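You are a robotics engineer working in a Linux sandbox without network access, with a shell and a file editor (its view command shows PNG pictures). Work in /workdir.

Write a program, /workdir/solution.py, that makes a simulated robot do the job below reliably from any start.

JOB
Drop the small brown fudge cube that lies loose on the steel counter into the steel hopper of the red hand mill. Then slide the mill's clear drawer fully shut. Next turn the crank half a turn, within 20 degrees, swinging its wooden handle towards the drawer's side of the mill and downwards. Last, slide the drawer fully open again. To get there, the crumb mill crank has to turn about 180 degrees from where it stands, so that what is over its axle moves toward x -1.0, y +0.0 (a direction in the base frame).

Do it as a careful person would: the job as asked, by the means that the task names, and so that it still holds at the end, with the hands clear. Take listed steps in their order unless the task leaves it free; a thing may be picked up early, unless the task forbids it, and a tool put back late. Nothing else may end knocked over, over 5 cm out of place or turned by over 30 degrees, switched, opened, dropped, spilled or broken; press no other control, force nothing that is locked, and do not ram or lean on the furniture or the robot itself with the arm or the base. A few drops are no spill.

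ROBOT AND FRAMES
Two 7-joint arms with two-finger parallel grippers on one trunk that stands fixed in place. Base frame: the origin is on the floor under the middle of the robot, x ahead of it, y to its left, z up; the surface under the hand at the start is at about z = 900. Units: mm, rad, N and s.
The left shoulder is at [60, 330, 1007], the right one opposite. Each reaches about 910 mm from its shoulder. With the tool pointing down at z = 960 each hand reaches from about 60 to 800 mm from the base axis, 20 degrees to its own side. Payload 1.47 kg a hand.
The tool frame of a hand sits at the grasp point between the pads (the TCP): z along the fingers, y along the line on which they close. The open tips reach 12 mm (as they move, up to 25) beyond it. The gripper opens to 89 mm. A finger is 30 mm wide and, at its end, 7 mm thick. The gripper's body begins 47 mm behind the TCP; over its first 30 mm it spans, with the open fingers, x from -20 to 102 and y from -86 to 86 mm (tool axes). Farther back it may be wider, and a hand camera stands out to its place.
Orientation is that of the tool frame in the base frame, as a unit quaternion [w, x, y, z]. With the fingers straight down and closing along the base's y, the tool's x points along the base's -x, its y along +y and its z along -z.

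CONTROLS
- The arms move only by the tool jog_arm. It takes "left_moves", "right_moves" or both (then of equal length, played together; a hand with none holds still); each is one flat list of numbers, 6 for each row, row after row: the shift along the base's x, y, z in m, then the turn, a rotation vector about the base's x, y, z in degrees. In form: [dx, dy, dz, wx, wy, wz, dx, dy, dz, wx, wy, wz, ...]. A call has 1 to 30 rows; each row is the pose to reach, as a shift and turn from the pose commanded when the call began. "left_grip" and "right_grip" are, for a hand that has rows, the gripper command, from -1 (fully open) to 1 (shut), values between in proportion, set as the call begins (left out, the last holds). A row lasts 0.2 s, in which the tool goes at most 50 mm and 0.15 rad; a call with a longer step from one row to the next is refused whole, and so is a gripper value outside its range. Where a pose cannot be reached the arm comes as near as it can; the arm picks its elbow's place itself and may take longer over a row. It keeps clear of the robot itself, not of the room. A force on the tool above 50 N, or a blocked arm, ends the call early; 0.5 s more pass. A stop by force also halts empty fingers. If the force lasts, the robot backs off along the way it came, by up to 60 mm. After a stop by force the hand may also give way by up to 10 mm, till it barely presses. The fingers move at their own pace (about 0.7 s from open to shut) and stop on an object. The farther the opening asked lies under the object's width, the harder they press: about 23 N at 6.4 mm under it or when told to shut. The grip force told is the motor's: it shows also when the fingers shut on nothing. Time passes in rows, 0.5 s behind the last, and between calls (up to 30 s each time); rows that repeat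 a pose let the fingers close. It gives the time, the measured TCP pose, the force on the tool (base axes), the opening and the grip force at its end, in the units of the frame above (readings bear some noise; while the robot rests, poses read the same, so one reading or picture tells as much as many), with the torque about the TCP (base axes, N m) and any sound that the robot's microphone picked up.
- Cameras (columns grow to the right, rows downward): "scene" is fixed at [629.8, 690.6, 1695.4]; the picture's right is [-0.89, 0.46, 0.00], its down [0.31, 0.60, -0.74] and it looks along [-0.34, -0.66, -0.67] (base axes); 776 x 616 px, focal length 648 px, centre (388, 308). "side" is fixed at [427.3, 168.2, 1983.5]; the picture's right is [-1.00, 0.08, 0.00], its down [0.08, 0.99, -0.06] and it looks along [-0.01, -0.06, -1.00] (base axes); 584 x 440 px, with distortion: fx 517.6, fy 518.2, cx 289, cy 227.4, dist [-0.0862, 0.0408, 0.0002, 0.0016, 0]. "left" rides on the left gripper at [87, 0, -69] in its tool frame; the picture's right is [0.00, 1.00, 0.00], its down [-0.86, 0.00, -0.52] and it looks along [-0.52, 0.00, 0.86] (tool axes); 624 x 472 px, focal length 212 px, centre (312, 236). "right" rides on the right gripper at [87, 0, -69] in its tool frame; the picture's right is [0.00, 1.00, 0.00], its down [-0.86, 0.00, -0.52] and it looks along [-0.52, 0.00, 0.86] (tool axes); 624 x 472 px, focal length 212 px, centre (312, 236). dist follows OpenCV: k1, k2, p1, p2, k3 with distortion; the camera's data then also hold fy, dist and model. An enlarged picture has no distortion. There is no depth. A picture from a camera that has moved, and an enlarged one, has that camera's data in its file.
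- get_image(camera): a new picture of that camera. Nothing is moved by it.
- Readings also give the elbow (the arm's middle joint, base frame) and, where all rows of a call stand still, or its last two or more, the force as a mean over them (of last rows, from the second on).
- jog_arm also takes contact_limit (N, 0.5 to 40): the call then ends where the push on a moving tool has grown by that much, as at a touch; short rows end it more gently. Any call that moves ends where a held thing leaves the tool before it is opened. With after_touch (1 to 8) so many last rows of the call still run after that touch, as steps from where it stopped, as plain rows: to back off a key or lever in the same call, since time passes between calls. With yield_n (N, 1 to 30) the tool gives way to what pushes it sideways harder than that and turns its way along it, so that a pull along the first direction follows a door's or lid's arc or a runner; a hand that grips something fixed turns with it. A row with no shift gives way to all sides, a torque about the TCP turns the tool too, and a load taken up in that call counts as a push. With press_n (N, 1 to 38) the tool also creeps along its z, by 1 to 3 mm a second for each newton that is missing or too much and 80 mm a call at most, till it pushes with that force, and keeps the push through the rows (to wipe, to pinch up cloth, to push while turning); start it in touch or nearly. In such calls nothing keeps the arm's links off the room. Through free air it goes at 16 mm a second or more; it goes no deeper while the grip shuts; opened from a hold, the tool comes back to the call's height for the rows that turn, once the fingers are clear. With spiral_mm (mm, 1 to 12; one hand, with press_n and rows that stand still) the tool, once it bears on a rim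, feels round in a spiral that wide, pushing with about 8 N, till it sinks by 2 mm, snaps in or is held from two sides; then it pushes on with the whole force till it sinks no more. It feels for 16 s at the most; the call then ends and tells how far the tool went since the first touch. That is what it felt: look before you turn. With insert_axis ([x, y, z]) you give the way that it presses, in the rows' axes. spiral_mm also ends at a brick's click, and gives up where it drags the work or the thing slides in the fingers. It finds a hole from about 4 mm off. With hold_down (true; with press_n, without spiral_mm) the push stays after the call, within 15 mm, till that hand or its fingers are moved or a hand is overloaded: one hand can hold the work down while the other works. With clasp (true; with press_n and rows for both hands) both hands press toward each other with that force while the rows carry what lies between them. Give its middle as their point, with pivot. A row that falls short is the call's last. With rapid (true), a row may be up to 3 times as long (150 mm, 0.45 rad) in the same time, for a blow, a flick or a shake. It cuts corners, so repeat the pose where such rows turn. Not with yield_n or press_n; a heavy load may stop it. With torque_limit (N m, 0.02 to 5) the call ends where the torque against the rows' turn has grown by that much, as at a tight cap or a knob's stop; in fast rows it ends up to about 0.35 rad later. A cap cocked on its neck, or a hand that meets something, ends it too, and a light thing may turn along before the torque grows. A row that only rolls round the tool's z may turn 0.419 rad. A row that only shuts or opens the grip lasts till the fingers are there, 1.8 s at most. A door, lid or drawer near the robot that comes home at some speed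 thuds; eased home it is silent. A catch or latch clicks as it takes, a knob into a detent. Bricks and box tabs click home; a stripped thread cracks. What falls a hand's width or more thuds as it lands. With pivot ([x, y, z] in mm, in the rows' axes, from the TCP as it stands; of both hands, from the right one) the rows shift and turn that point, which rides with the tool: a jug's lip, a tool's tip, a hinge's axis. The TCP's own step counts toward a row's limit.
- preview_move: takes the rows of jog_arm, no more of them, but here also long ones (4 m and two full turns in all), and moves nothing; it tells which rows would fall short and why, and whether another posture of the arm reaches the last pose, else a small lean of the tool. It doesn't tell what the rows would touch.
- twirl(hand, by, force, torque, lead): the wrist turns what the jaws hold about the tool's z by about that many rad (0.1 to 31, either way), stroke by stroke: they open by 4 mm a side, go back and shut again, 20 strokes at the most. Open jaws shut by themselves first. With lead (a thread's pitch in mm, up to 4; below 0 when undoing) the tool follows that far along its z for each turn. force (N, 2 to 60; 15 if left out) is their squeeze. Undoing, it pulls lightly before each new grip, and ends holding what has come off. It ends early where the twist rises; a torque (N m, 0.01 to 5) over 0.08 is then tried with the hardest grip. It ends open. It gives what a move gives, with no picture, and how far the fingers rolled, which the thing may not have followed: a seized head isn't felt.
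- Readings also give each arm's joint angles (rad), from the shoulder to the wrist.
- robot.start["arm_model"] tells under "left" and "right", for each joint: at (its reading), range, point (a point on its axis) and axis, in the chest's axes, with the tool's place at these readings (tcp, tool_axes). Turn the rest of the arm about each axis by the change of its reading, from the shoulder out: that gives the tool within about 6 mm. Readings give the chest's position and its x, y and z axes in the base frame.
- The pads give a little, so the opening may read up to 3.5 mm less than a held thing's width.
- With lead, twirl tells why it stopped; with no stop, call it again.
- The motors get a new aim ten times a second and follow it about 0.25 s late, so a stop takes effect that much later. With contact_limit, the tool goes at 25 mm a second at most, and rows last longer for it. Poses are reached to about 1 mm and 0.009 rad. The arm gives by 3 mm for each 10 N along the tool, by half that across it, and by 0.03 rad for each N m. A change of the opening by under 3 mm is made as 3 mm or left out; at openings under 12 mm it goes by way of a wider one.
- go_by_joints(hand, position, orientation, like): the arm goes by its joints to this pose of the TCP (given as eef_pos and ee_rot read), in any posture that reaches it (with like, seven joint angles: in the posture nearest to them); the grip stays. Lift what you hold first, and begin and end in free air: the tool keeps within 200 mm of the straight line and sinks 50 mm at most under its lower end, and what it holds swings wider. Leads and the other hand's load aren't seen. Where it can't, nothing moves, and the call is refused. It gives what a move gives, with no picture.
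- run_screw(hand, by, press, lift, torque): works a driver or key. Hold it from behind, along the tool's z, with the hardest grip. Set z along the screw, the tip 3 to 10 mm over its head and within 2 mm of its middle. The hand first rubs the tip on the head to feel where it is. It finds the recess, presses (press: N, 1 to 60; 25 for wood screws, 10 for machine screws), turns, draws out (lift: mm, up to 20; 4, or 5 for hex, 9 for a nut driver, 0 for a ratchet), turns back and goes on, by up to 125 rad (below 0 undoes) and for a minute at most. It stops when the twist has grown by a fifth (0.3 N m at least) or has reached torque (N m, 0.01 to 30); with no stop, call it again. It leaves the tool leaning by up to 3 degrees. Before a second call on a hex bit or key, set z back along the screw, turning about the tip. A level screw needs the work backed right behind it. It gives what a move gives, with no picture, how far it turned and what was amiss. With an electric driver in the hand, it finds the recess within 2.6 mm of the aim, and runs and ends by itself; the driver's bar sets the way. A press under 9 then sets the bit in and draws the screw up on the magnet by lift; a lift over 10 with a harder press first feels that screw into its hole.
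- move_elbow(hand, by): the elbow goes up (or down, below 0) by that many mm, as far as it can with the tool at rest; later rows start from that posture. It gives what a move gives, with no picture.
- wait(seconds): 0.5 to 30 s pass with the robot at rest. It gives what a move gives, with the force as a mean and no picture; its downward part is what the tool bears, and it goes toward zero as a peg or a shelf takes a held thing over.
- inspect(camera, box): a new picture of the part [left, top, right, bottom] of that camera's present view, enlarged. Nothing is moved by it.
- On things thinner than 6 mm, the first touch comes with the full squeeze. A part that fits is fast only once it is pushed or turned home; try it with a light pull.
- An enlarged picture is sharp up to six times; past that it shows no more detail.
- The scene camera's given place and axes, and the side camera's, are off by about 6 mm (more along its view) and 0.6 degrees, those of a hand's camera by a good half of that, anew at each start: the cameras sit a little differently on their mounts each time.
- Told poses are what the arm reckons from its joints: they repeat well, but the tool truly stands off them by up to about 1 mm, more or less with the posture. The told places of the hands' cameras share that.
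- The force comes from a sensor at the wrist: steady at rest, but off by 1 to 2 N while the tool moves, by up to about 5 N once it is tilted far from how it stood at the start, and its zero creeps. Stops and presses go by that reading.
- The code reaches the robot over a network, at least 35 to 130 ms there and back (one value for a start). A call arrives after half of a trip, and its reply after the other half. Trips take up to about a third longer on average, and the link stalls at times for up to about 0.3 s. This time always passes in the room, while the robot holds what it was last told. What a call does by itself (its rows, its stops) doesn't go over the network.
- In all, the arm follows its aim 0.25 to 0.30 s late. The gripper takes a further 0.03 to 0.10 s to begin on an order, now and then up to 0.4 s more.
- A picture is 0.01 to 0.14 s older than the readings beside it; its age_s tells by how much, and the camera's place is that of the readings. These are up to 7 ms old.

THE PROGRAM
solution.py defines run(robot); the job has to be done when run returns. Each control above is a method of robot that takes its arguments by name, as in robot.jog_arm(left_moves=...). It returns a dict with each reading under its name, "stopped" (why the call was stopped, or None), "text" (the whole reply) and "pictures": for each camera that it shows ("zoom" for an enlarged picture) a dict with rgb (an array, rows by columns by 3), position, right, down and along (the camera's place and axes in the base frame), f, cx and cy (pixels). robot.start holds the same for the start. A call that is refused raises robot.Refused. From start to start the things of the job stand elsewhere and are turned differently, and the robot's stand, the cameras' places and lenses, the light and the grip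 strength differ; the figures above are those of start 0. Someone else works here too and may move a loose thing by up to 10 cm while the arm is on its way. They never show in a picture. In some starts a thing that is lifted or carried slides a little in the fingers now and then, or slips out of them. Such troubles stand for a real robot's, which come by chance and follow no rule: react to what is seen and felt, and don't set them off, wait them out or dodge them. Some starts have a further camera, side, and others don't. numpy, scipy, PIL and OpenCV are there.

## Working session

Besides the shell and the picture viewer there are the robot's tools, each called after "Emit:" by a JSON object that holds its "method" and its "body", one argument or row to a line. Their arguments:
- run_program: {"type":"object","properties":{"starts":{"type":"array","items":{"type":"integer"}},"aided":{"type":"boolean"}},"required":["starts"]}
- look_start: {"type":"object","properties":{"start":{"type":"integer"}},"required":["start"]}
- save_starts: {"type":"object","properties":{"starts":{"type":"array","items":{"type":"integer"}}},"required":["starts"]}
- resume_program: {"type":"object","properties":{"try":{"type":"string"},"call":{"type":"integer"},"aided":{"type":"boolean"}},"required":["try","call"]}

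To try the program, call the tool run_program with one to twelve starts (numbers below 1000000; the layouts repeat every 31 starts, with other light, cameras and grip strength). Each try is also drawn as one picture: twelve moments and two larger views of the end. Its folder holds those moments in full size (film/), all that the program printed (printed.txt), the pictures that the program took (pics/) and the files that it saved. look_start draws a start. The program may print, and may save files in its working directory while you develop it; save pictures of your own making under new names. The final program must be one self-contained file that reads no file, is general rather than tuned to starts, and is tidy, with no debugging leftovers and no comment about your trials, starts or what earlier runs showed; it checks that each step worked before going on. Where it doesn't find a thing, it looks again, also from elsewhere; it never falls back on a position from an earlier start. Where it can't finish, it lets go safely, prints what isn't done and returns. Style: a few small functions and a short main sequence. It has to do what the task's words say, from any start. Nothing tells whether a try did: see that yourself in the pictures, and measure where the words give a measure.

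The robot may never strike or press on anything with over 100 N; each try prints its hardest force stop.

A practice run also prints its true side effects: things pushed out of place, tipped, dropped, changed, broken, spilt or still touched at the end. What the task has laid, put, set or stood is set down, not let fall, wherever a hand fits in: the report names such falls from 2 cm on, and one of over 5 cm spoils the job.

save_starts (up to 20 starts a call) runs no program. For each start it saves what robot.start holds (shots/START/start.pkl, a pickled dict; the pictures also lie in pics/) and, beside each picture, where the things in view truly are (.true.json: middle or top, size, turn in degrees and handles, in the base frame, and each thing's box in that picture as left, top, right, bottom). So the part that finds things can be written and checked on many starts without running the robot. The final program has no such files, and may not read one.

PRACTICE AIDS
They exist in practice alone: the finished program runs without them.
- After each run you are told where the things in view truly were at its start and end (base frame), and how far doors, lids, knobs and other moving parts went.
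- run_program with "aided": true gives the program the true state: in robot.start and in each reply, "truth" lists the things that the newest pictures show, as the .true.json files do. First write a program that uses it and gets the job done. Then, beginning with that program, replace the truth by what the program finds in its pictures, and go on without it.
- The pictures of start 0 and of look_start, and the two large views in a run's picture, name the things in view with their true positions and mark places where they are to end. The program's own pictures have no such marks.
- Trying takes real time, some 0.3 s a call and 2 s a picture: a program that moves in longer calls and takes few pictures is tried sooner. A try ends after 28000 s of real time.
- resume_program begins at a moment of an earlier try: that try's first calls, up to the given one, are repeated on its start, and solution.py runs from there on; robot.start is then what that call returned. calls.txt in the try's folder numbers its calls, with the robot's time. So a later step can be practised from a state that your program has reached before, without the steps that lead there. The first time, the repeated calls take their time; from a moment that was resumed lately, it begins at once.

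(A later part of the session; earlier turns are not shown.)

View /workdir/v/a.png

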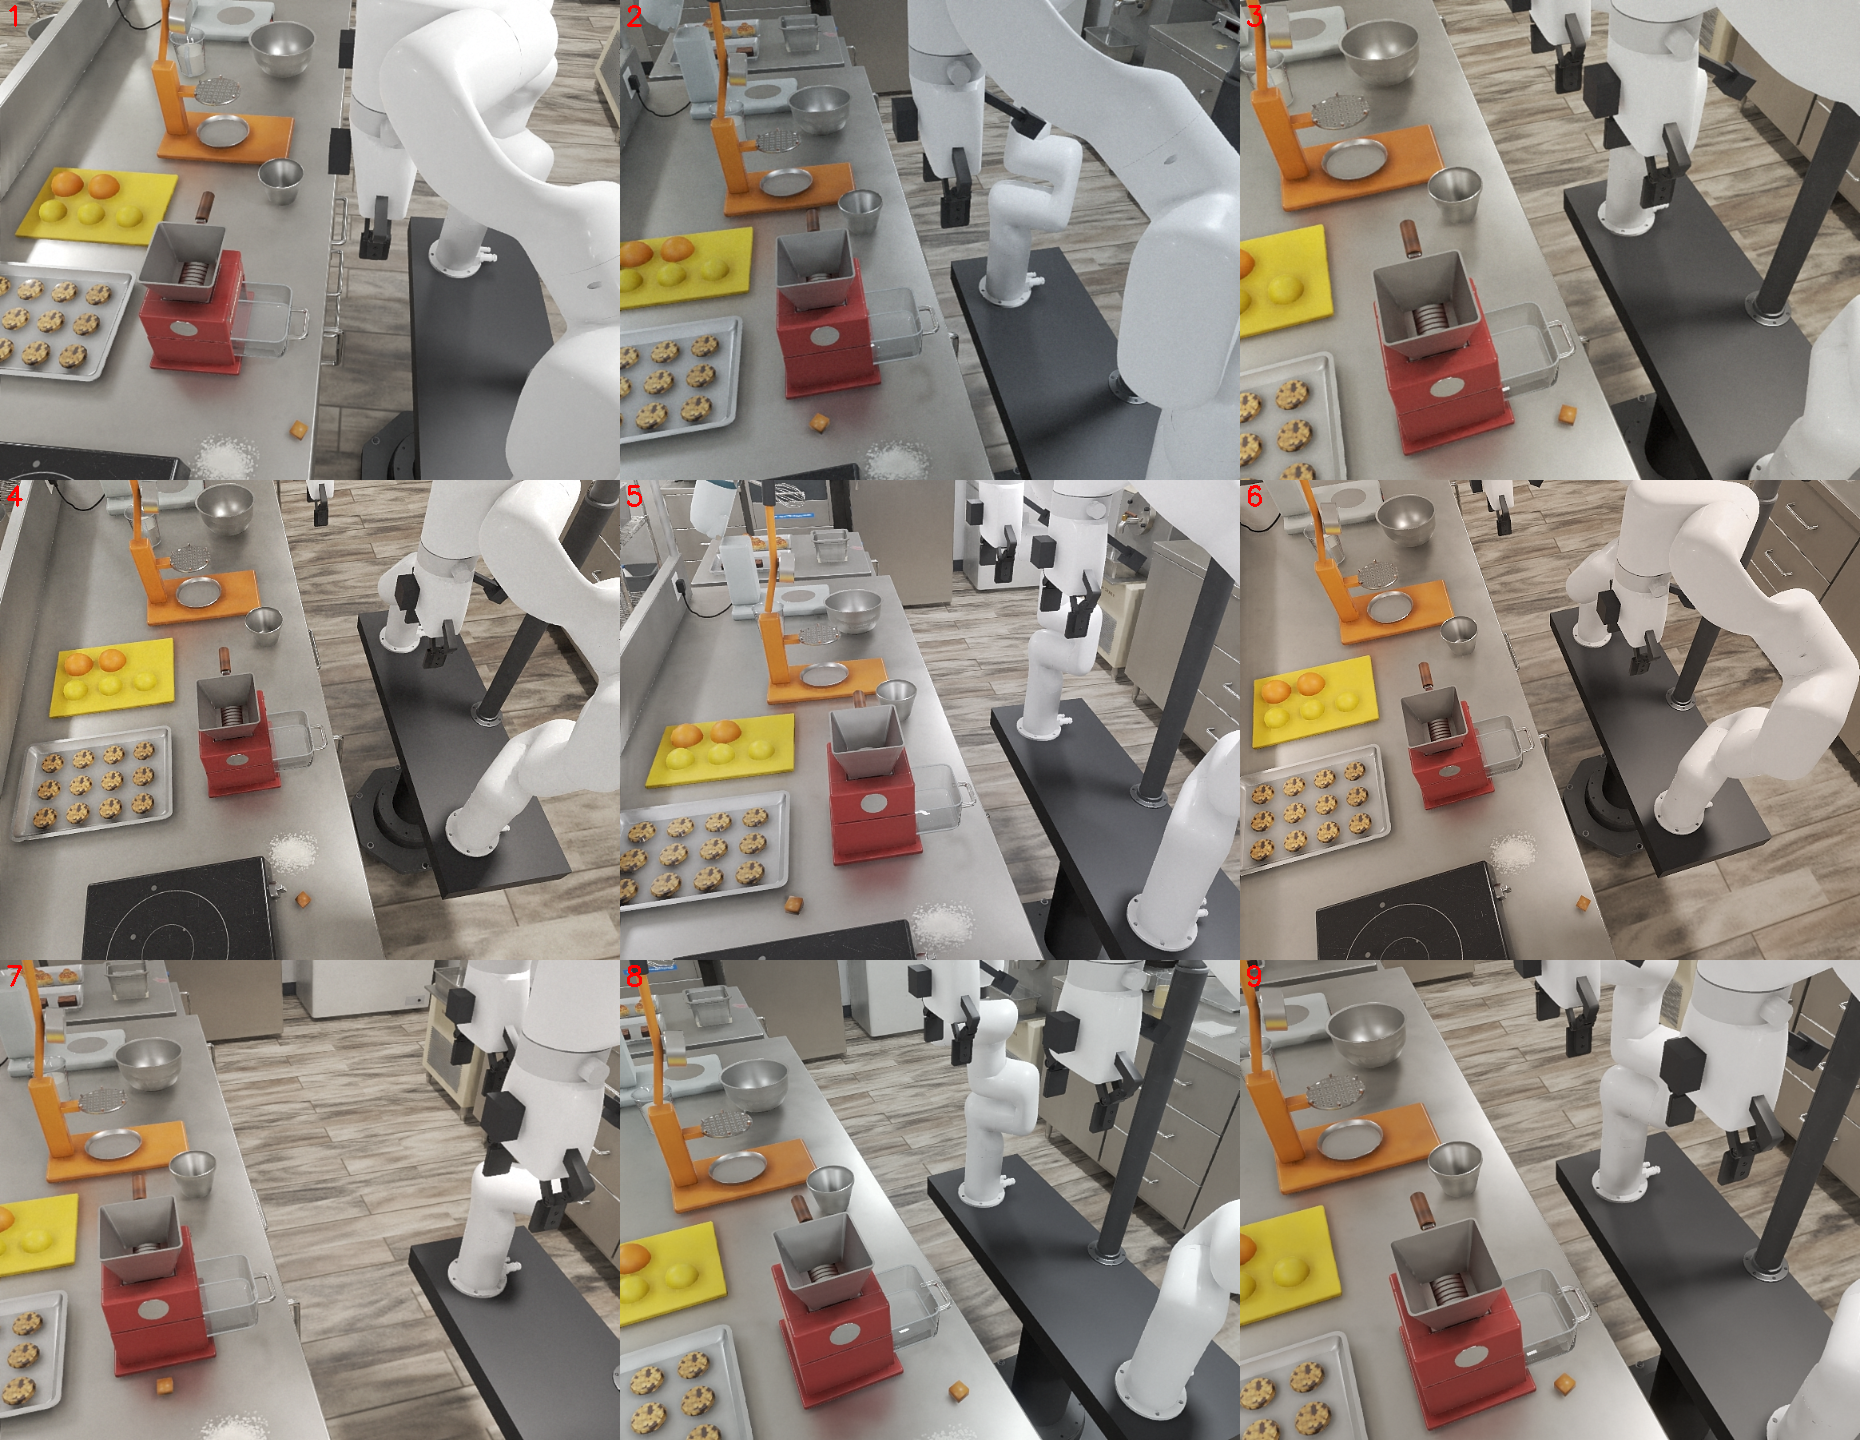

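View /workdir/v/b.png

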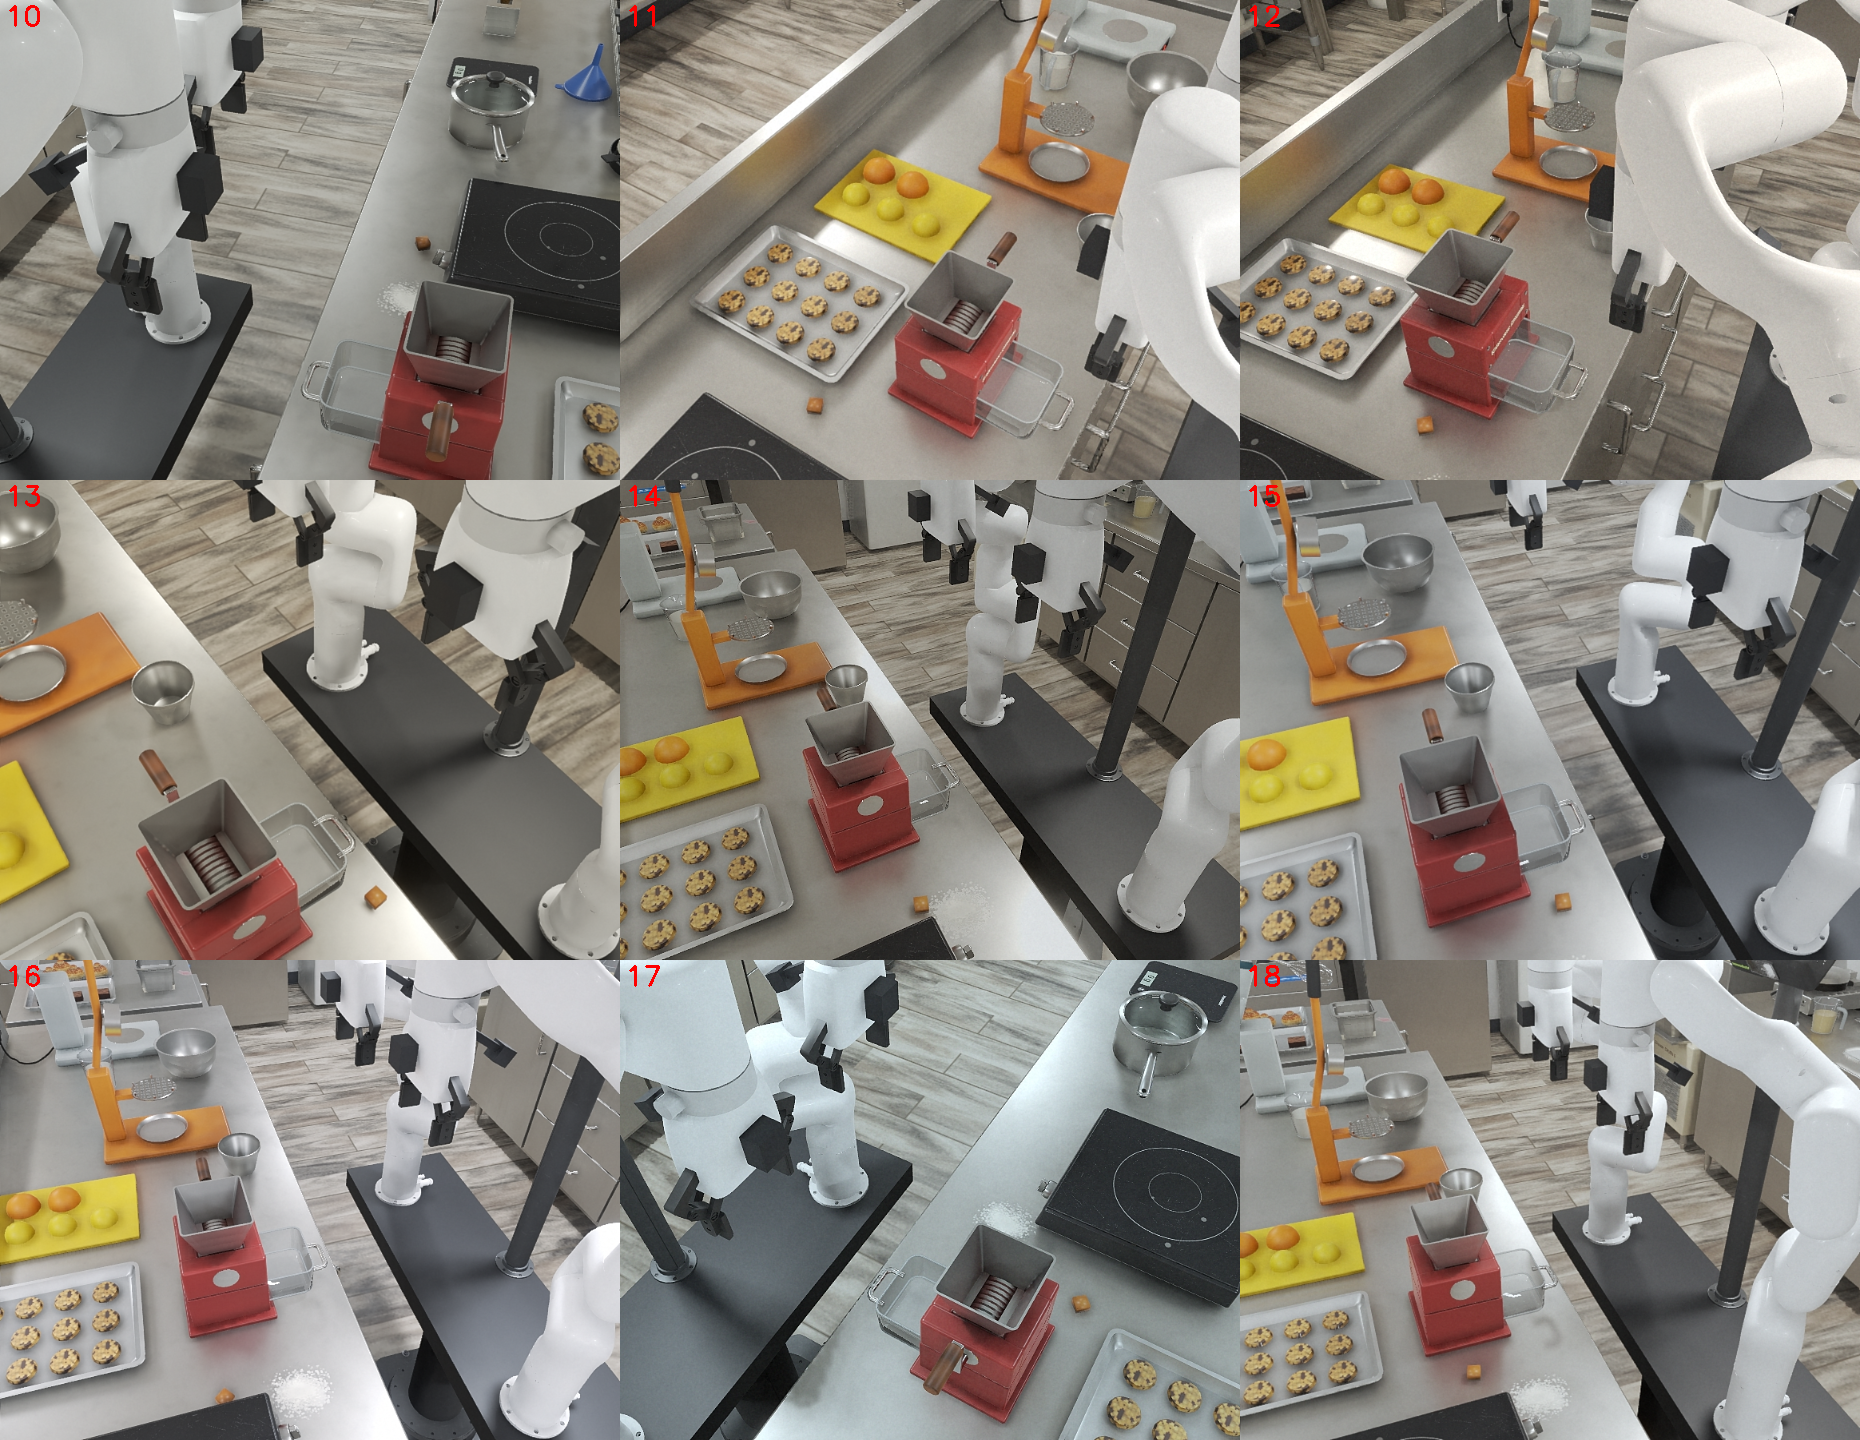

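```bash
cd /workdir; cat > lib0.py <<'E'
import numpy as np, cv2, pickle
from scipy.spatial.transform import Rotation as Rot
def unit(v): v=np.asarray(v,float); return v/np.linalg.norm(v)
def frame(z,x):
    z=unit(z); x=np.asarray(x,float); x=unit(x-z*(x@z)); return Rot.from_matrix(np.c_[x,np.cross(z,x),z])
def quat(R): q=R.as_quat(); return [q[3],q[0],q[1],q[2]]
class Arm:
    def __init__(s,robot,hand,st): s.r=robot; s.h=hand; s.st=st
    @property
    def p(s): return np.array(s.st['last'][s.h+'_eef_pos'])
    @property
    def R(s): q=s.st['last'][s.h+'_ee_rot']; return Rot.from_quat([q[1],q[2],q[3],q[0]])
    def rows(s,poses): 
        return [float(v) for p,R in poses for v in np.r_[(np.asarray(p)-s.p)/1000,np.degrees((R*s.R.inv()).as_rotvec())]]
    def play(s,poses,grip=None,**k):
        if grip is not None: k[s.h+'_grip']=grip
        k[s.h+'_moves']=s.rows(poses)
        r=s.r.jog_arm(**k); s.st['last']=r
        print(s.h,'t',r['t'],'p',r[s.h+'_eef_pos'],'F',r[s.h+'_ft_force'],'T',r[s.h+'_wrist_torque'],'w',r[s.h+'_gripper_width'],r[s.h+'_gripper_force'],'q',r[s.h+'_joint angles'],'stop',r['stopped'],list(r.get('pictures',{})))
        return r
    def go(s,p,R=None,step=40,grip=None,**k):
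        R=s.R if R is None else R; p=np.asarray(p,float)
        while True:
            rv=(R*s.R.inv()).as_rotvec(); d=p-s.p
            n=max(1,int(np.ceil(max(np.linalg.norm(d)/step,np.linalg.norm(rv)/0.13))))
            r=s.play([(s.p+d*i/n,Rot.from_rotvec(rv*i/n)*s.R) for i in range(1,min(n,30)+1)],grip,**k)
            if n<=30 or r['stopped']: return r
E
cat > ex1.py <<'E'
def run(robot):
    st={'last':robot.start}; L=Arm(robot,'left',st); Rr=Arm(robot,'right',st)
    T={t['name']:t for t in robot.start['truth']}
    M=np.array(T['crumb mill drawer']['handles'][0])+[190,0,-50]
    pics=[]
    def snap(cam,box=None):
        r=robot.get_image(camera=cam) if box is None else robot.inspect(camera=cam,box=box)
        for k,p in r['pictures'].items(): pics.append((cam,p))
        return r
    snap('scene',[440,0,680,240])
    r=Rr.go([330,-330,1330]); print(r['text'])
    down=frame([0,0,-1],[-1,0,0])
    L.go(M+[-130,0,330],down); snap('left'); r=snap('left',[200,130,420,300]); print(r['text'])
    L.go(M+[-200,0,200],frame([.5,0,-.866],[-1,0,0])); snap('left'); snap('left',[200,60,420,230]);snap('scene')
    L.go(M+[0,0,330],down); snap('left'); snap('left',[200,40,420,210])
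    L.go([300,330,1330],down)
    Rr.go(M+[-100,-200,350],down)
    Rr.go(M+[-100,-140,250],down); snap('right'); snap('right',[220,120,520,350])
    Rr.go(M+[0,-170,290],frame([0,0,-1],[0,-1,0])); snap('right'); snap('right',[200,130,420,300]); snap('scene')
    pickle.dump((M,pics),open('ex1.pkl','wb'))
E
cat lib0.py ex1.py > solution.py
```

```text
(no output)
```

Emit:
{"method": "run_program", "body": {
  "starts": [0],
  "aided": true
}}

```text
start 0: the program ran to its end; ended at 20 s after 21 calls; force stops 0; side effects: none; picture: runs/003_start0/film.png
truly, at the start (base frame, mm): fudge piece middle [360.0, 363.0, 908.0], turned 171.0 degrees; crumb mill hopper top [530.0, 120.0, 1065.0], turned -90.0 degrees; crumb mill drawer middle [426.0, 120.0, 939.0], slid to 90.0 (shut 0.0, open 90.0); crumb mill crank middle [530.0, 107.0, 1036.0], turned to 0.0 degrees (shut 0.0, open 360.0); crumb mill middle [530.0, 120.0, 1017.0], turned -90.0 degrees
truly, at the end (base frame, mm): fudge piece middle [360.0, 363.0, 908.0], turned 171.0 degrees; crumb mill hopper top [530.0, 120.0, 1065.0], turned -90.0 degrees; crumb mill drawer middle [426.0, 120.0, 939.0], slid to 90.0 (shut 0.0, open 90.0); crumb mill crank middle [530.0, 107.0, 1036.0], turned to 0.0 degrees (shut 0.0, open 360.0); crumb mill middle [530.0, 120.0, 1017.0], turned -90.0 degrees; juice beaker middle [428.0, -250.0, 937.0], turned -180.0 degrees; lemon half middle [750.0, -140.0, 928.0], turned -180.0 degrees; cookie middle [751.0, 64.0, 909.0], turned 180.0 degrees; cookie middle [751.0, 132.0, 909.0], turned 180.0 degrees; cookie middle [819.0, 64.0, 909.0], turned 180.0 degrees; lemon half middle [835.0, -140.0, 928.0], turned -180.0 degrees; cookie middle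 [751.0, 200.0, 909.0], turned 180.0 degrees; citrus press lever middle [665.0, -440.0, 1280.0], turned to 80.0 degrees (shut 80.0, open 0.0)
truly, parts that move: crumb mill drawer slides from 0 (shut) to 90 (open) mm: 90 at the start, 90 to 90 on the way, 90 at the end; crumb mill crank turns from 0 (shut) to 360 (open) degrees: 0 at the start, 0 to 0 on the way, 0 at the end; citrus press lever turns from 80 (shut) to 0 (open) degrees: 80 at the start, 80 to 80 on the way, 80 at the end; induction plate heat dial turns from 210 (shut) to 0 (open) degrees: 210 at the start, 210 to 210 on the way, 210 at the end
right t 2.1 p [330.3, -330.2, 1329.9] F [-0.1, 0.2, 0.3] T [-0.01, -0.04, -0.01] w 88.8 0.0 q [0.564, -0.293, -0.349, 1.164, -0.124, 2.25, -2.99] stop None []
t: 2.1
left_eef_pos: [239.3, 213.1, 1330.0]
left_ee_rot: [0.0, 0.0, 1.0, 0.0]
left_ft_force: [0.1, 0.1, 0.0]
left_wrist_torque: [0.01, 0.0, 0.0]
left_gripper_width: 88.8
left_gripper_force: 0.1
left_joint angles: [0.929, -0.435, -0.162, 1.286, -0.091, 2.283, -2.417]
left_elbow: [20.9, 396.0, 1295.0]
right_eef_pos: [330.3, -330.2, 1329.9]
right_ee_rot: [0.0, 0.001, 1.0, 0.001]
right_ft_force: [-0.1, 0.2, 0.3]
right_wrist_torque: [-0.01, -0.04, -0.01]
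right_gripper_width: 88.8
right_gripper_force: 0.0
right_joint angles: [0.564, -0.293, -0.349, 1.164, -0.124, 2.25, -2.99]
right_elbow: [38.0, -365.0, 1302.0]
right joints allow a turn about the tool's z of: [6.283, -0.175]
chest position: [0.1, 0.2, 1007.0]
chest axes: [[1.0, 0.0, -0.0001], [0.0, 1.0, -0.0002], [0.0001, 0.0002, 1.0]]
left t 4.7 p [399.4, 120.1, 1230.2] F [0.0, -0.1, -0.2] T [0.01, -0.01, -0.01] w 88.8 0.0 q [0.901, -0.126, -0.304, 1.398, -0.04, 1.864, -2.553] stop None []
2.78 times; it has an f, cx and cy of its own
left t 7.3 p [331.0, 119.8, 1099.5] F [-1.5, -0.2, -0.4] T [0.06, -0.2, 0.03] w 88.8 0.0 q [0.888, -0.759, 0.014, 2.442, -0.433, 1.157, -2.128] stop None []
left t 9.8 p [529.7, 119.7, 1229.8] F [0.1, -0.4, 0.0] T [0.06, 0.01, 0.01] w 88.8 0.0 q [0.634, 0.435, -0.424, 0.689, 0.199, 2.042, -2.805] stop None []
left t 12.4 p [299.8, 329.8, 1330.1] F [0.4, -0.5, 0.1] T [0.08, 0.05, -0.02] w 88.8 0.0 q [0.775, -0.417, -0.387, 1.234, -0.199, 2.281, -2.852] stop None []
right t 14.7 p [429.9, -79.9, 1250.7] F [0.3, -0.5, 0.7] T [0.1, 0.04, -0.01] w 88.8 0.1 q [0.682, 0.117, -0.101, 1.052, 0.01, 1.974, -2.553] stop None []
right t 15.9 p [430.1, -20.1, 1149.9] F [-0.3, -0.2, 0.2] T [0.04, -0.05, -0.01] w 88.8 0.2 q [0.731, 0.065, -0.037, 1.438, 0.003, 1.642, -2.452] stop None []
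right t 20.0 p [498.5, -41.3, 1176.1] F [0.1, 0.0, -0.1] T [0.0, 0.0, 0.02] w 88.8 0.1 q [-0.009, 1.103, 2.272, 0.969, -1.501, 2.389, -3.054] stop None []
```

```bash
cd /workdir; ls runs/003_start0 runs/003_start0/pics; cat runs/003_start0/calls.txt | cut -c1-150| head -8; python3 -c "
import pickle,cv2,numpy as np
M,P=pickle.load(open('runs/003_start0/ex1.pkl','rb'))
for i,(c,p) in enumerate(P): print(i,c,p['rgb'].shape,p['f'],p['cx'],p['cy'])
def g(i): return cv2.resize(P[i][1]['rgb'][:,:,::-1],(780,600))
cv2.imwrite('v/a.png',np.vstack([np.hstack([g(2),g(4)]),np.hstack([g(7),g(9)])]))
cv2.imwrite('v/b.png',np.vstack([np.hstack([g(0),g(5)]),np.hstack([g(3),g(12)])]))
"
```

```text
runs/003_start0:
calls.txt
ex1.pkl
film
film.png
pics
printed.txt
solution.py

runs/003_start0/pics:
000_left.json
000_left.png
000_right.json
000_right.png
000_scene.json
000_scene.png
000_side.json
000_side.png
001_zoom.json
001_zoom.png
004_left.json
004_left.png
005_zoom.json
005_zoom.png
008_left.json
008_left.png
009_zoom.json
009_zoom.png
010_scene.json
010_scene.png
012_left.json
012_left.png
013_zoom.json
013_zoom.png
018_right.json
018_right.png
019_zoom.json
019_zoom.png
022_right.json
022_right.png
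023_zoom.json
023_zoom.png
024_scene.json
024_scene.png
1 0.1 s inspect
2 2.1 s jog_arm
3 4.7 s jog_arm
4 4.8 s get_image
5 4.9 s inspect
6 7.3 s jog_arm
7 7.4 s get_image
8 7.5 s inspect
0 scene (616, 776, 3) 1663.7 -53.5 790.5
1 left (472, 624, 3) 212.4 312.0 236.0
2 left (472, 624, 3) 589.8 317.6 294.3
3 left (472, 624, 3) 212.4 312.0 236.0
4 left (472, 624, 3) 589.8 317.6 488.7
5 scene (616, 776, 3) 648.2 388.0 308.0
6 left (472, 624, 3) 212.4 312.0 236.0
7 left (472, 624, 3) 589.8 317.6 544.2
8 right (472, 624, 3) 212.4 312.0 236.0
9 right (472, 624, 3) 436.0 193.0 238.1
10 right (472, 624, 3) 212.4 312.0 236.0
11 right (472, 624, 3) 589.8 317.6 294.3
12 scene (616, 776, 3) 648.2 388.0 308.0
```

View /workdir/v/a.png

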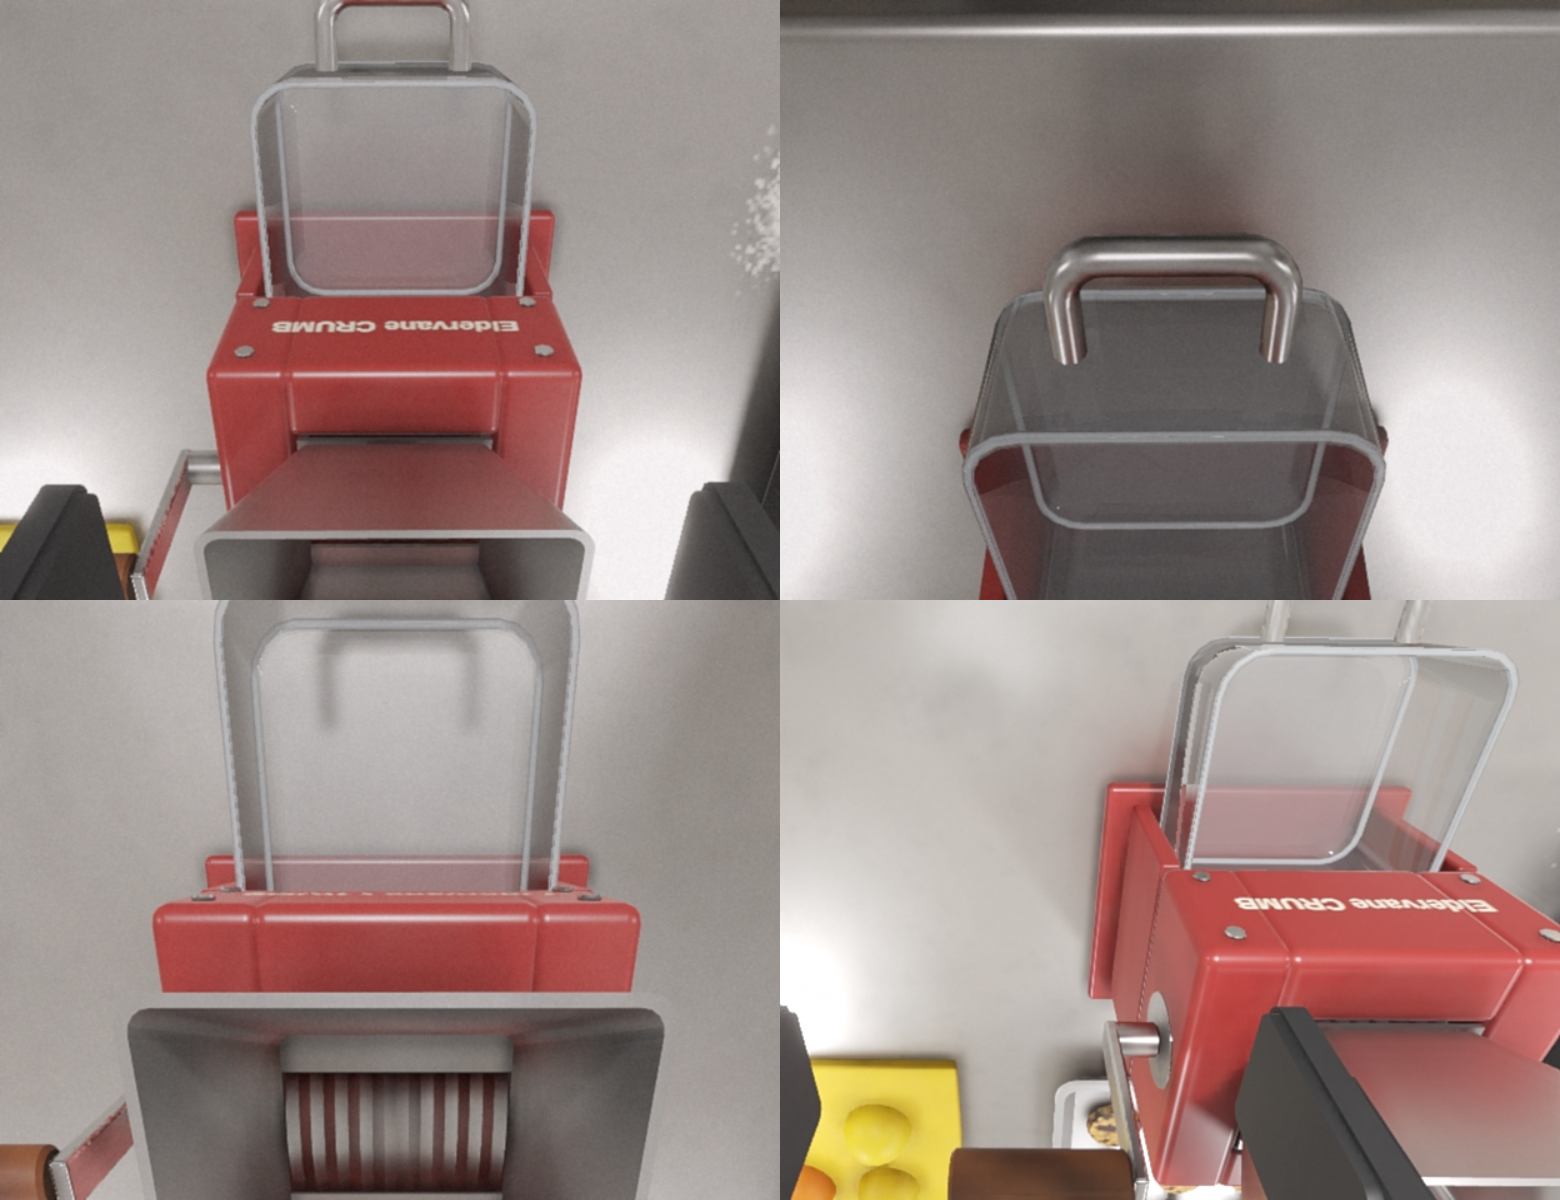

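View /workdir/v/b.png

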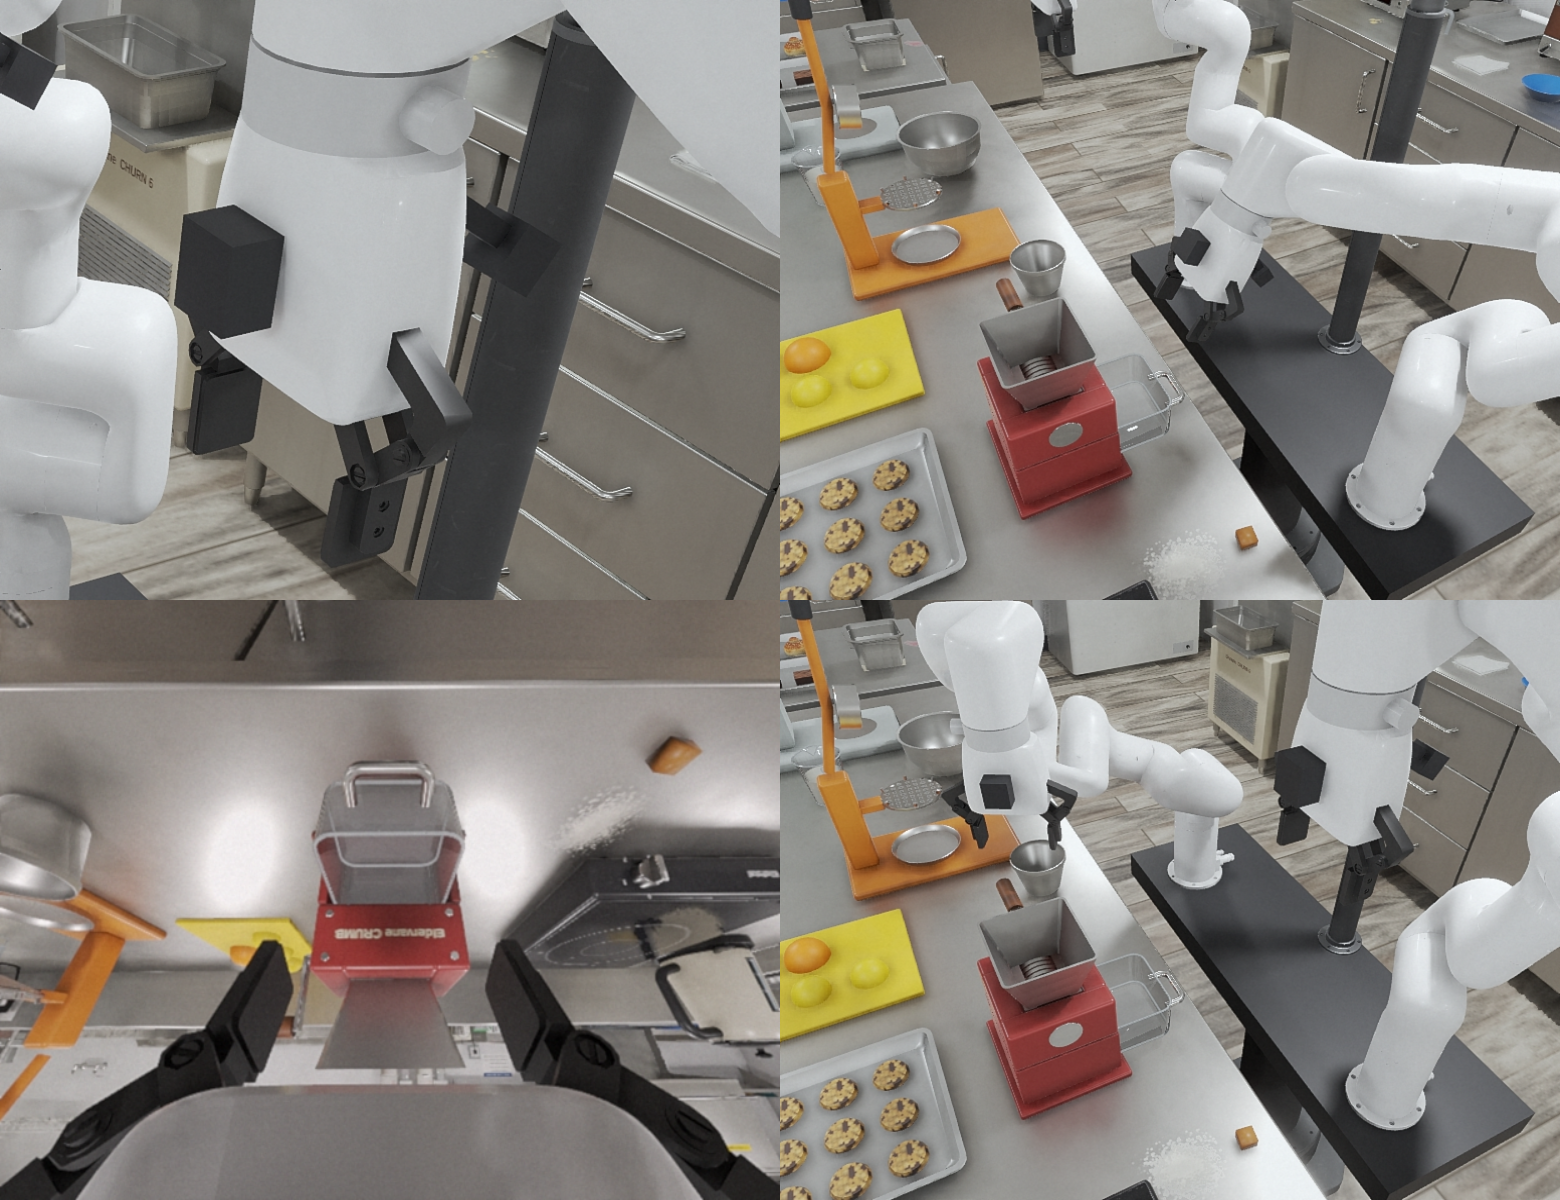

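```bash
cd /workdir; cat > ex2.py <<'E'
def run(robot):
    st={'last':robot.start}; L=Arm(robot,'left',st); Rr=Arm(robot,'right',st)
    C=robot.start['pictures']['scene']
    pics=[]
    def snap(cam,box=None):
        r=robot.get_image(camera=cam) if box is None else robot.inspect(camera=cam,box=box)
        for k,p in r['pictures'].items(): pics.append((cam,p,L.p,L.R.as_matrix(),st['last']['left_gripper_width']))
        return r
    Rr.go([330,-330,1330])
    P=np.array([450,330,1230.]); ray=unit(P-C['position'])
    z=unit(C['down']-ray*(ray@C['down'])); 
    box=[230,150,560,412]
    R=frame(z,np.cross(-ray,z))
    L.go(P,R,grip=.5); L.go(P,R); snap('scene',box)
    R=frame(z,-ray)
    L.go(P,R); snap('scene',box)
    for g in (0,-1,1):
        L.play([(L.p,L.R)]*3,g); snap('scene',box); snap('left')
    r=robot.preview_move(left_moves=[0.1,0,0,0,0,0,0.6,0,0,0,0,0]); print(r)
    pickle.dump(pics,open('ex2.pkl','wb'))
E
cat lib0.py ex2.py > solution.py
```

```text
(no output)
```

Emit:
{"method": "run_program", "body": {
  "starts": [0]
}}

```text
start 0: the program ran to its end; ended at 13 s after 16 calls; force stops 0; side effects: none; picture: runs/004_start0/film.png
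truly, at the start (base frame, mm): fudge piece middle [360.0, 363.0, 908.0], turned 171.0 degrees; crumb mill hopper top [530.0, 120.0, 1065.0], turned -90.0 degrees; crumb mill drawer middle [426.0, 120.0, 939.0], slid to 90.0 (shut 0.0, open 90.0); crumb mill crank middle [530.0, 107.0, 1036.0], turned to 0.0 degrees (shut 0.0, open 360.0); crumb mill middle [530.0, 120.0, 1017.0], turned -90.0 degrees
truly, at the end (base frame, mm): fudge piece middle [360.0, 363.0, 908.0], turned 171.0 degrees; crumb mill hopper top [530.0, 120.0, 1065.0], turned -90.0 degrees; crumb mill drawer middle [426.0, 120.0, 939.0], slid to 90.0 (shut 0.0, open 90.0); crumb mill crank middle [530.0, 107.0, 1036.0], turned to 0.0 degrees (shut 0.0, open 360.0); induction plate heat dial middle [489.0, 440.0, 937.0], turned to 210.0 degrees (shut 210.0, open 0.0); crumb mill middle [530.0, 120.0, 1017.0], turned -90.0 degrees; citrus press lever middle [665.0, -440.0, 1280.0], turned to 80.0 degrees (shut 80.0, open 0.0); induction plate middle [665.0, 520.0, 932.0], turned -90.0 degrees; juice beaker middle [428.0, -250.0, 937.0], turned -180.0 degrees
truly, parts that move: crumb mill drawer slides from 0 (shut) to 90 (open) mm: 90 at the start, 90 to 90 on the way, 90 at the end; crumb mill crank turns from 0 (shut) to 360 (open) degrees: 0 at the start, 0 to 0 on the way, 0 at the end; citrus press lever turns from 80 (shut) to 0 (open) degrees: 80 at the start, 80 to 80 on the way, 80 at the end; induction plate heat dial turns from 210 (shut) to 0 (open) degrees: 210 at the start, 210 to 210 on the way, 210 at the end
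right t 2.0 p [329.4, -330.2, 1330.1] F [0.3, 0.3, 0.1] T [-0.02, 0.04, 0.0] w 88.8 0.0 q [0.564, -0.295, -0.347, 1.164, -0.124, 2.251, -2.988] stop None []
left t 4.3 p [449.8, 329.7, 1229.4] F [-0.9, -0.5, -2.1] T [0.29, -0.17, -0.18] w 22.8 0.1 q [0.944, -0.428, -0.3, 1.908, -0.976, 1.761, -3.068] stop None []
left t 5.1 p [449.8, 330.0, 1230.5] F [-0.4, -0.2, -2.3] T [0.28, -0.12, -0.13] w 22.8 0.2 q [0.942, -0.429, -0.297, 1.913, -0.984, 1.759, -3.067] stop None []
left t 6.5 p [450.3, 329.6, 1229.5] F [-0.8, -0.1, -2.0] T [0.25, -0.14, -0.19] w 22.8 0.1 q [2.147, -0.913, -0.745, 1.861, -1.529, 2.494, -3.058] stop None []
left t 8.2 p [450.4, 330.1, 1230.1] F [-0.6, -0.1, -2.2] T [0.28, -0.14, -0.17] w 44.8 0.1 q [2.147, -0.911, -0.745, 1.857, -1.527, 2.492, -3.06] stop None []
left t 10.3 p [450.4, 330.1, 1230.1] F [-0.6, -0.2, -2.1] T [0.27, -0.13, -0.16] w 88.8 0.0 q [2.147, -0.911, -0.745, 1.857, -1.527, 2.492, -3.06] stop None []
left t 12.3 p [450.4, 330.1, 1230.1] F [-0.8, 0.0, -2.3] T [0.28, -0.16, -0.18] w 0.0 17.9 q [2.147, -0.911, -0.745, 1.857, -1.527, 2.492, -3.06] stop None []
{'stopped': None, 'text': 'left hand would fall short: row 1, 2 (row 1: joint 7 at its end (1 is at the shoulder); short by 98.0 mm and 0.0 rad; no clear posture reaches the last pose from here)', 'left hand would fall short': 'row 1, 2 (row 1: joint 7 at its end (1 is at the shoulder); short by 98.0 mm and 0.0 rad; no clear posture reaches the last pose from here)', 'pictures': {}}
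```

```bash
cd /workdir; cat > vw.py <<'E'
import numpy as np, cv2
def proj(p,X):
    d=np.asarray(X,float)-p['position']; z=d@p['along']
    return np.stack([p['cx']+p['f']*(d@p['right'])/z, p['cy']+p['f']*(d@p['down'])/z],-1)
def rect(p,O,U,V,ur,vr,s=3,grid=20):
    u,v=np.meshgrid(np.arange(ur[0],ur[1],1/s),np.arange(vr[0],vr[1],1/s))
    X=np.asarray(O)+u[...,None]*np.asarray(U)+v[...,None]*np.asarray(V)
    q=proj(p,X).astype(np.float32)
    im=cv2.remap(p['rgb'][:,:,::-1].copy(),q[...,0],q[...,1],cv2.INTER_LINEAR)
    if grid:
        o=im.copy()
        for a in range(int(np.ceil(ur[0]/grid))*grid,int(ur[1]),grid):
            x=int((a-ur[0])*s); cv2.line(o,(x,0),(x,9999),(0,255,0),1); cv2.putText(im,str(a),(x-10,12),0,.38,(255,0,0),1);cv2.putText(o,str(a),(x-10,12),0,.38,(255,0,0),1)
        for a in range(int(np.ceil(vr[0]/grid))*grid,int(vr[1]),grid):
            y=int((a-vr[0])*s); cv2.line(o,(0,y),(9999,y),(0,255,0),1); cv2.putText(im,str(a),(0,y+4),0,.38,(255,0,0),1);cv2.putText(o,str(a),(0,y+4),0,.38,(255,0,0),1)
        im=cv2.addWeighted(im,.6,o,.4,0)
    return im
E
python3 -c "
import pickle
from vw import *
P=pickle.load(open('runs/004_start0/ex2.pkl','rb'))
o=[]
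for i,ax in ((0,0),(1,1),(2,1),(4,1)):
    c,p,t,R,w=P[i]; o.append(rect(p,t,R[:,ax],R[:,2],(-130,130),(-170,40),2.8))
cv2.imwrite('v/a.png',np.vstack([np.hstack(o[:2]),np.hstack(o[2:])]))
"
```

```text
(no output)
```

View /workdir/v/a.png

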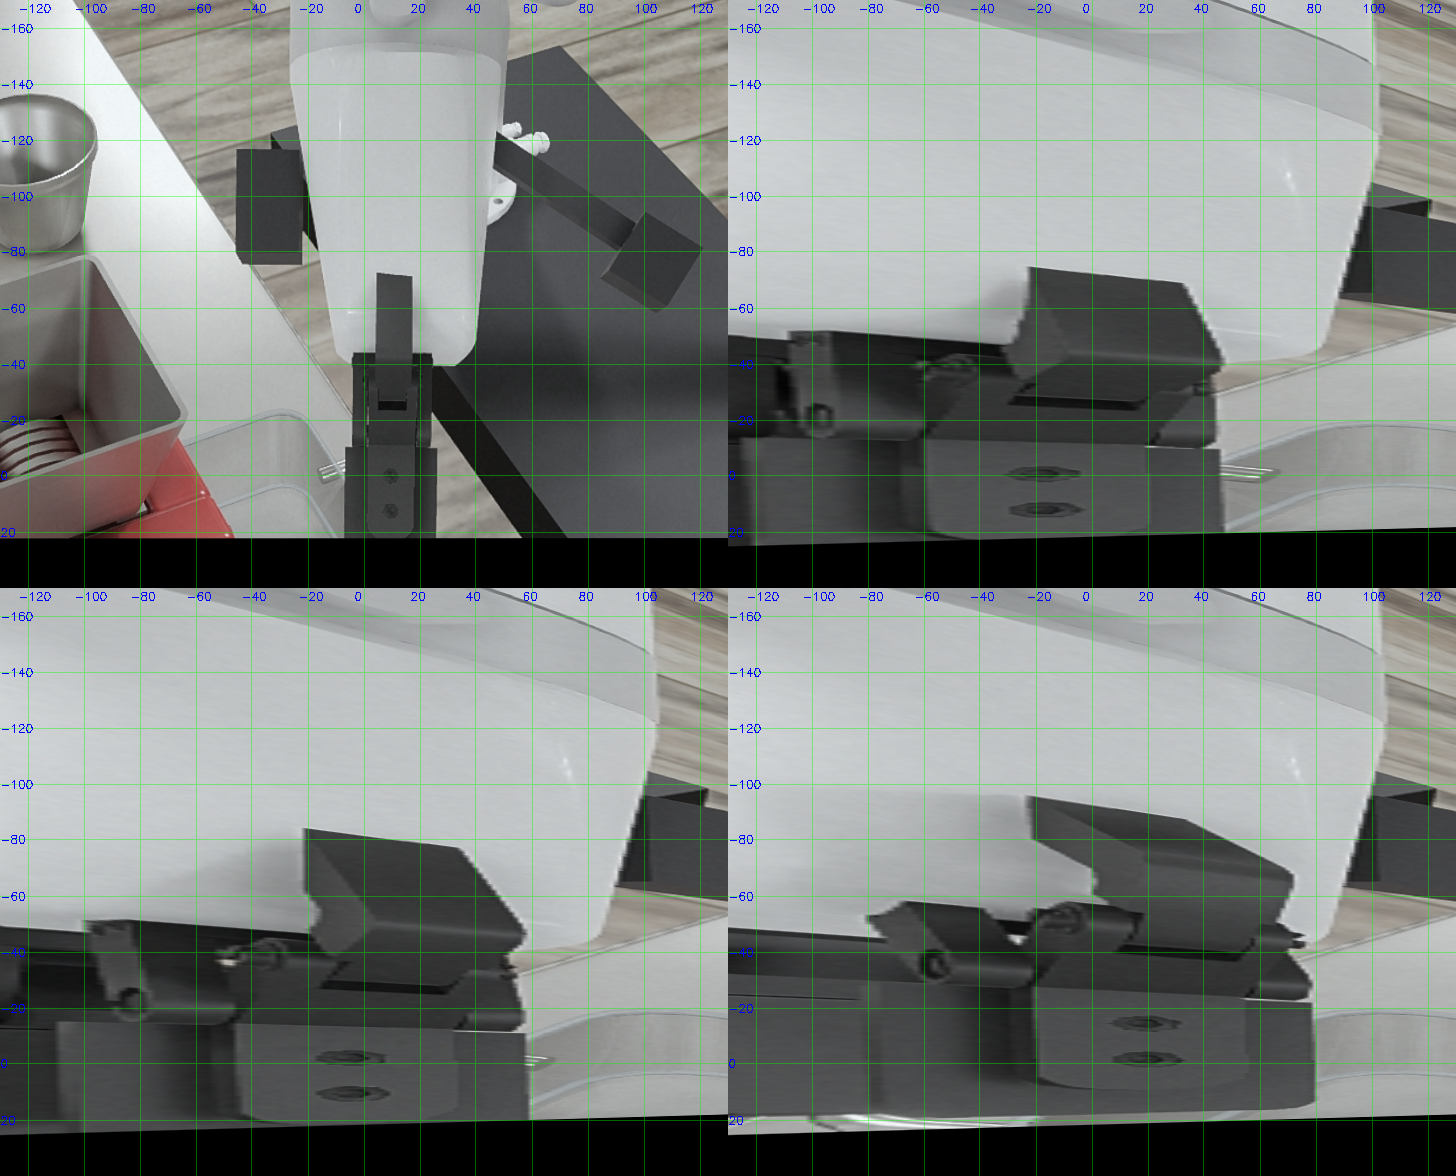

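```bash
cd /workdir; python3 -c "
import pickle
from vw import *
M,P=pickle.load(open('runs/003_start0/ex1.pkl','rb'))
X,Y,Z=np.eye(3)
o=[rect(P[4][1],M+[0,0,50],Y,X,(-70,70),(-220,-120),5,10),
 rect(P[2][1],M+[-70,0,0],Y,-Z,(-87.5,87.5),(-190,-65),4,10),
 rect(P[11][1],M+[0,0,200],Y,X,(-200,-60),(-50,50),5,10),
 rect(P[6][1],M+[0,0,235],Y,X,(-87.5,87.5),(-75,50),4,10)]
cv2.imwrite('v/a.png',np.vstack([np.hstack(o[:2]),np.hstack(o[2:])]))
"
```

```text
(no output)
```

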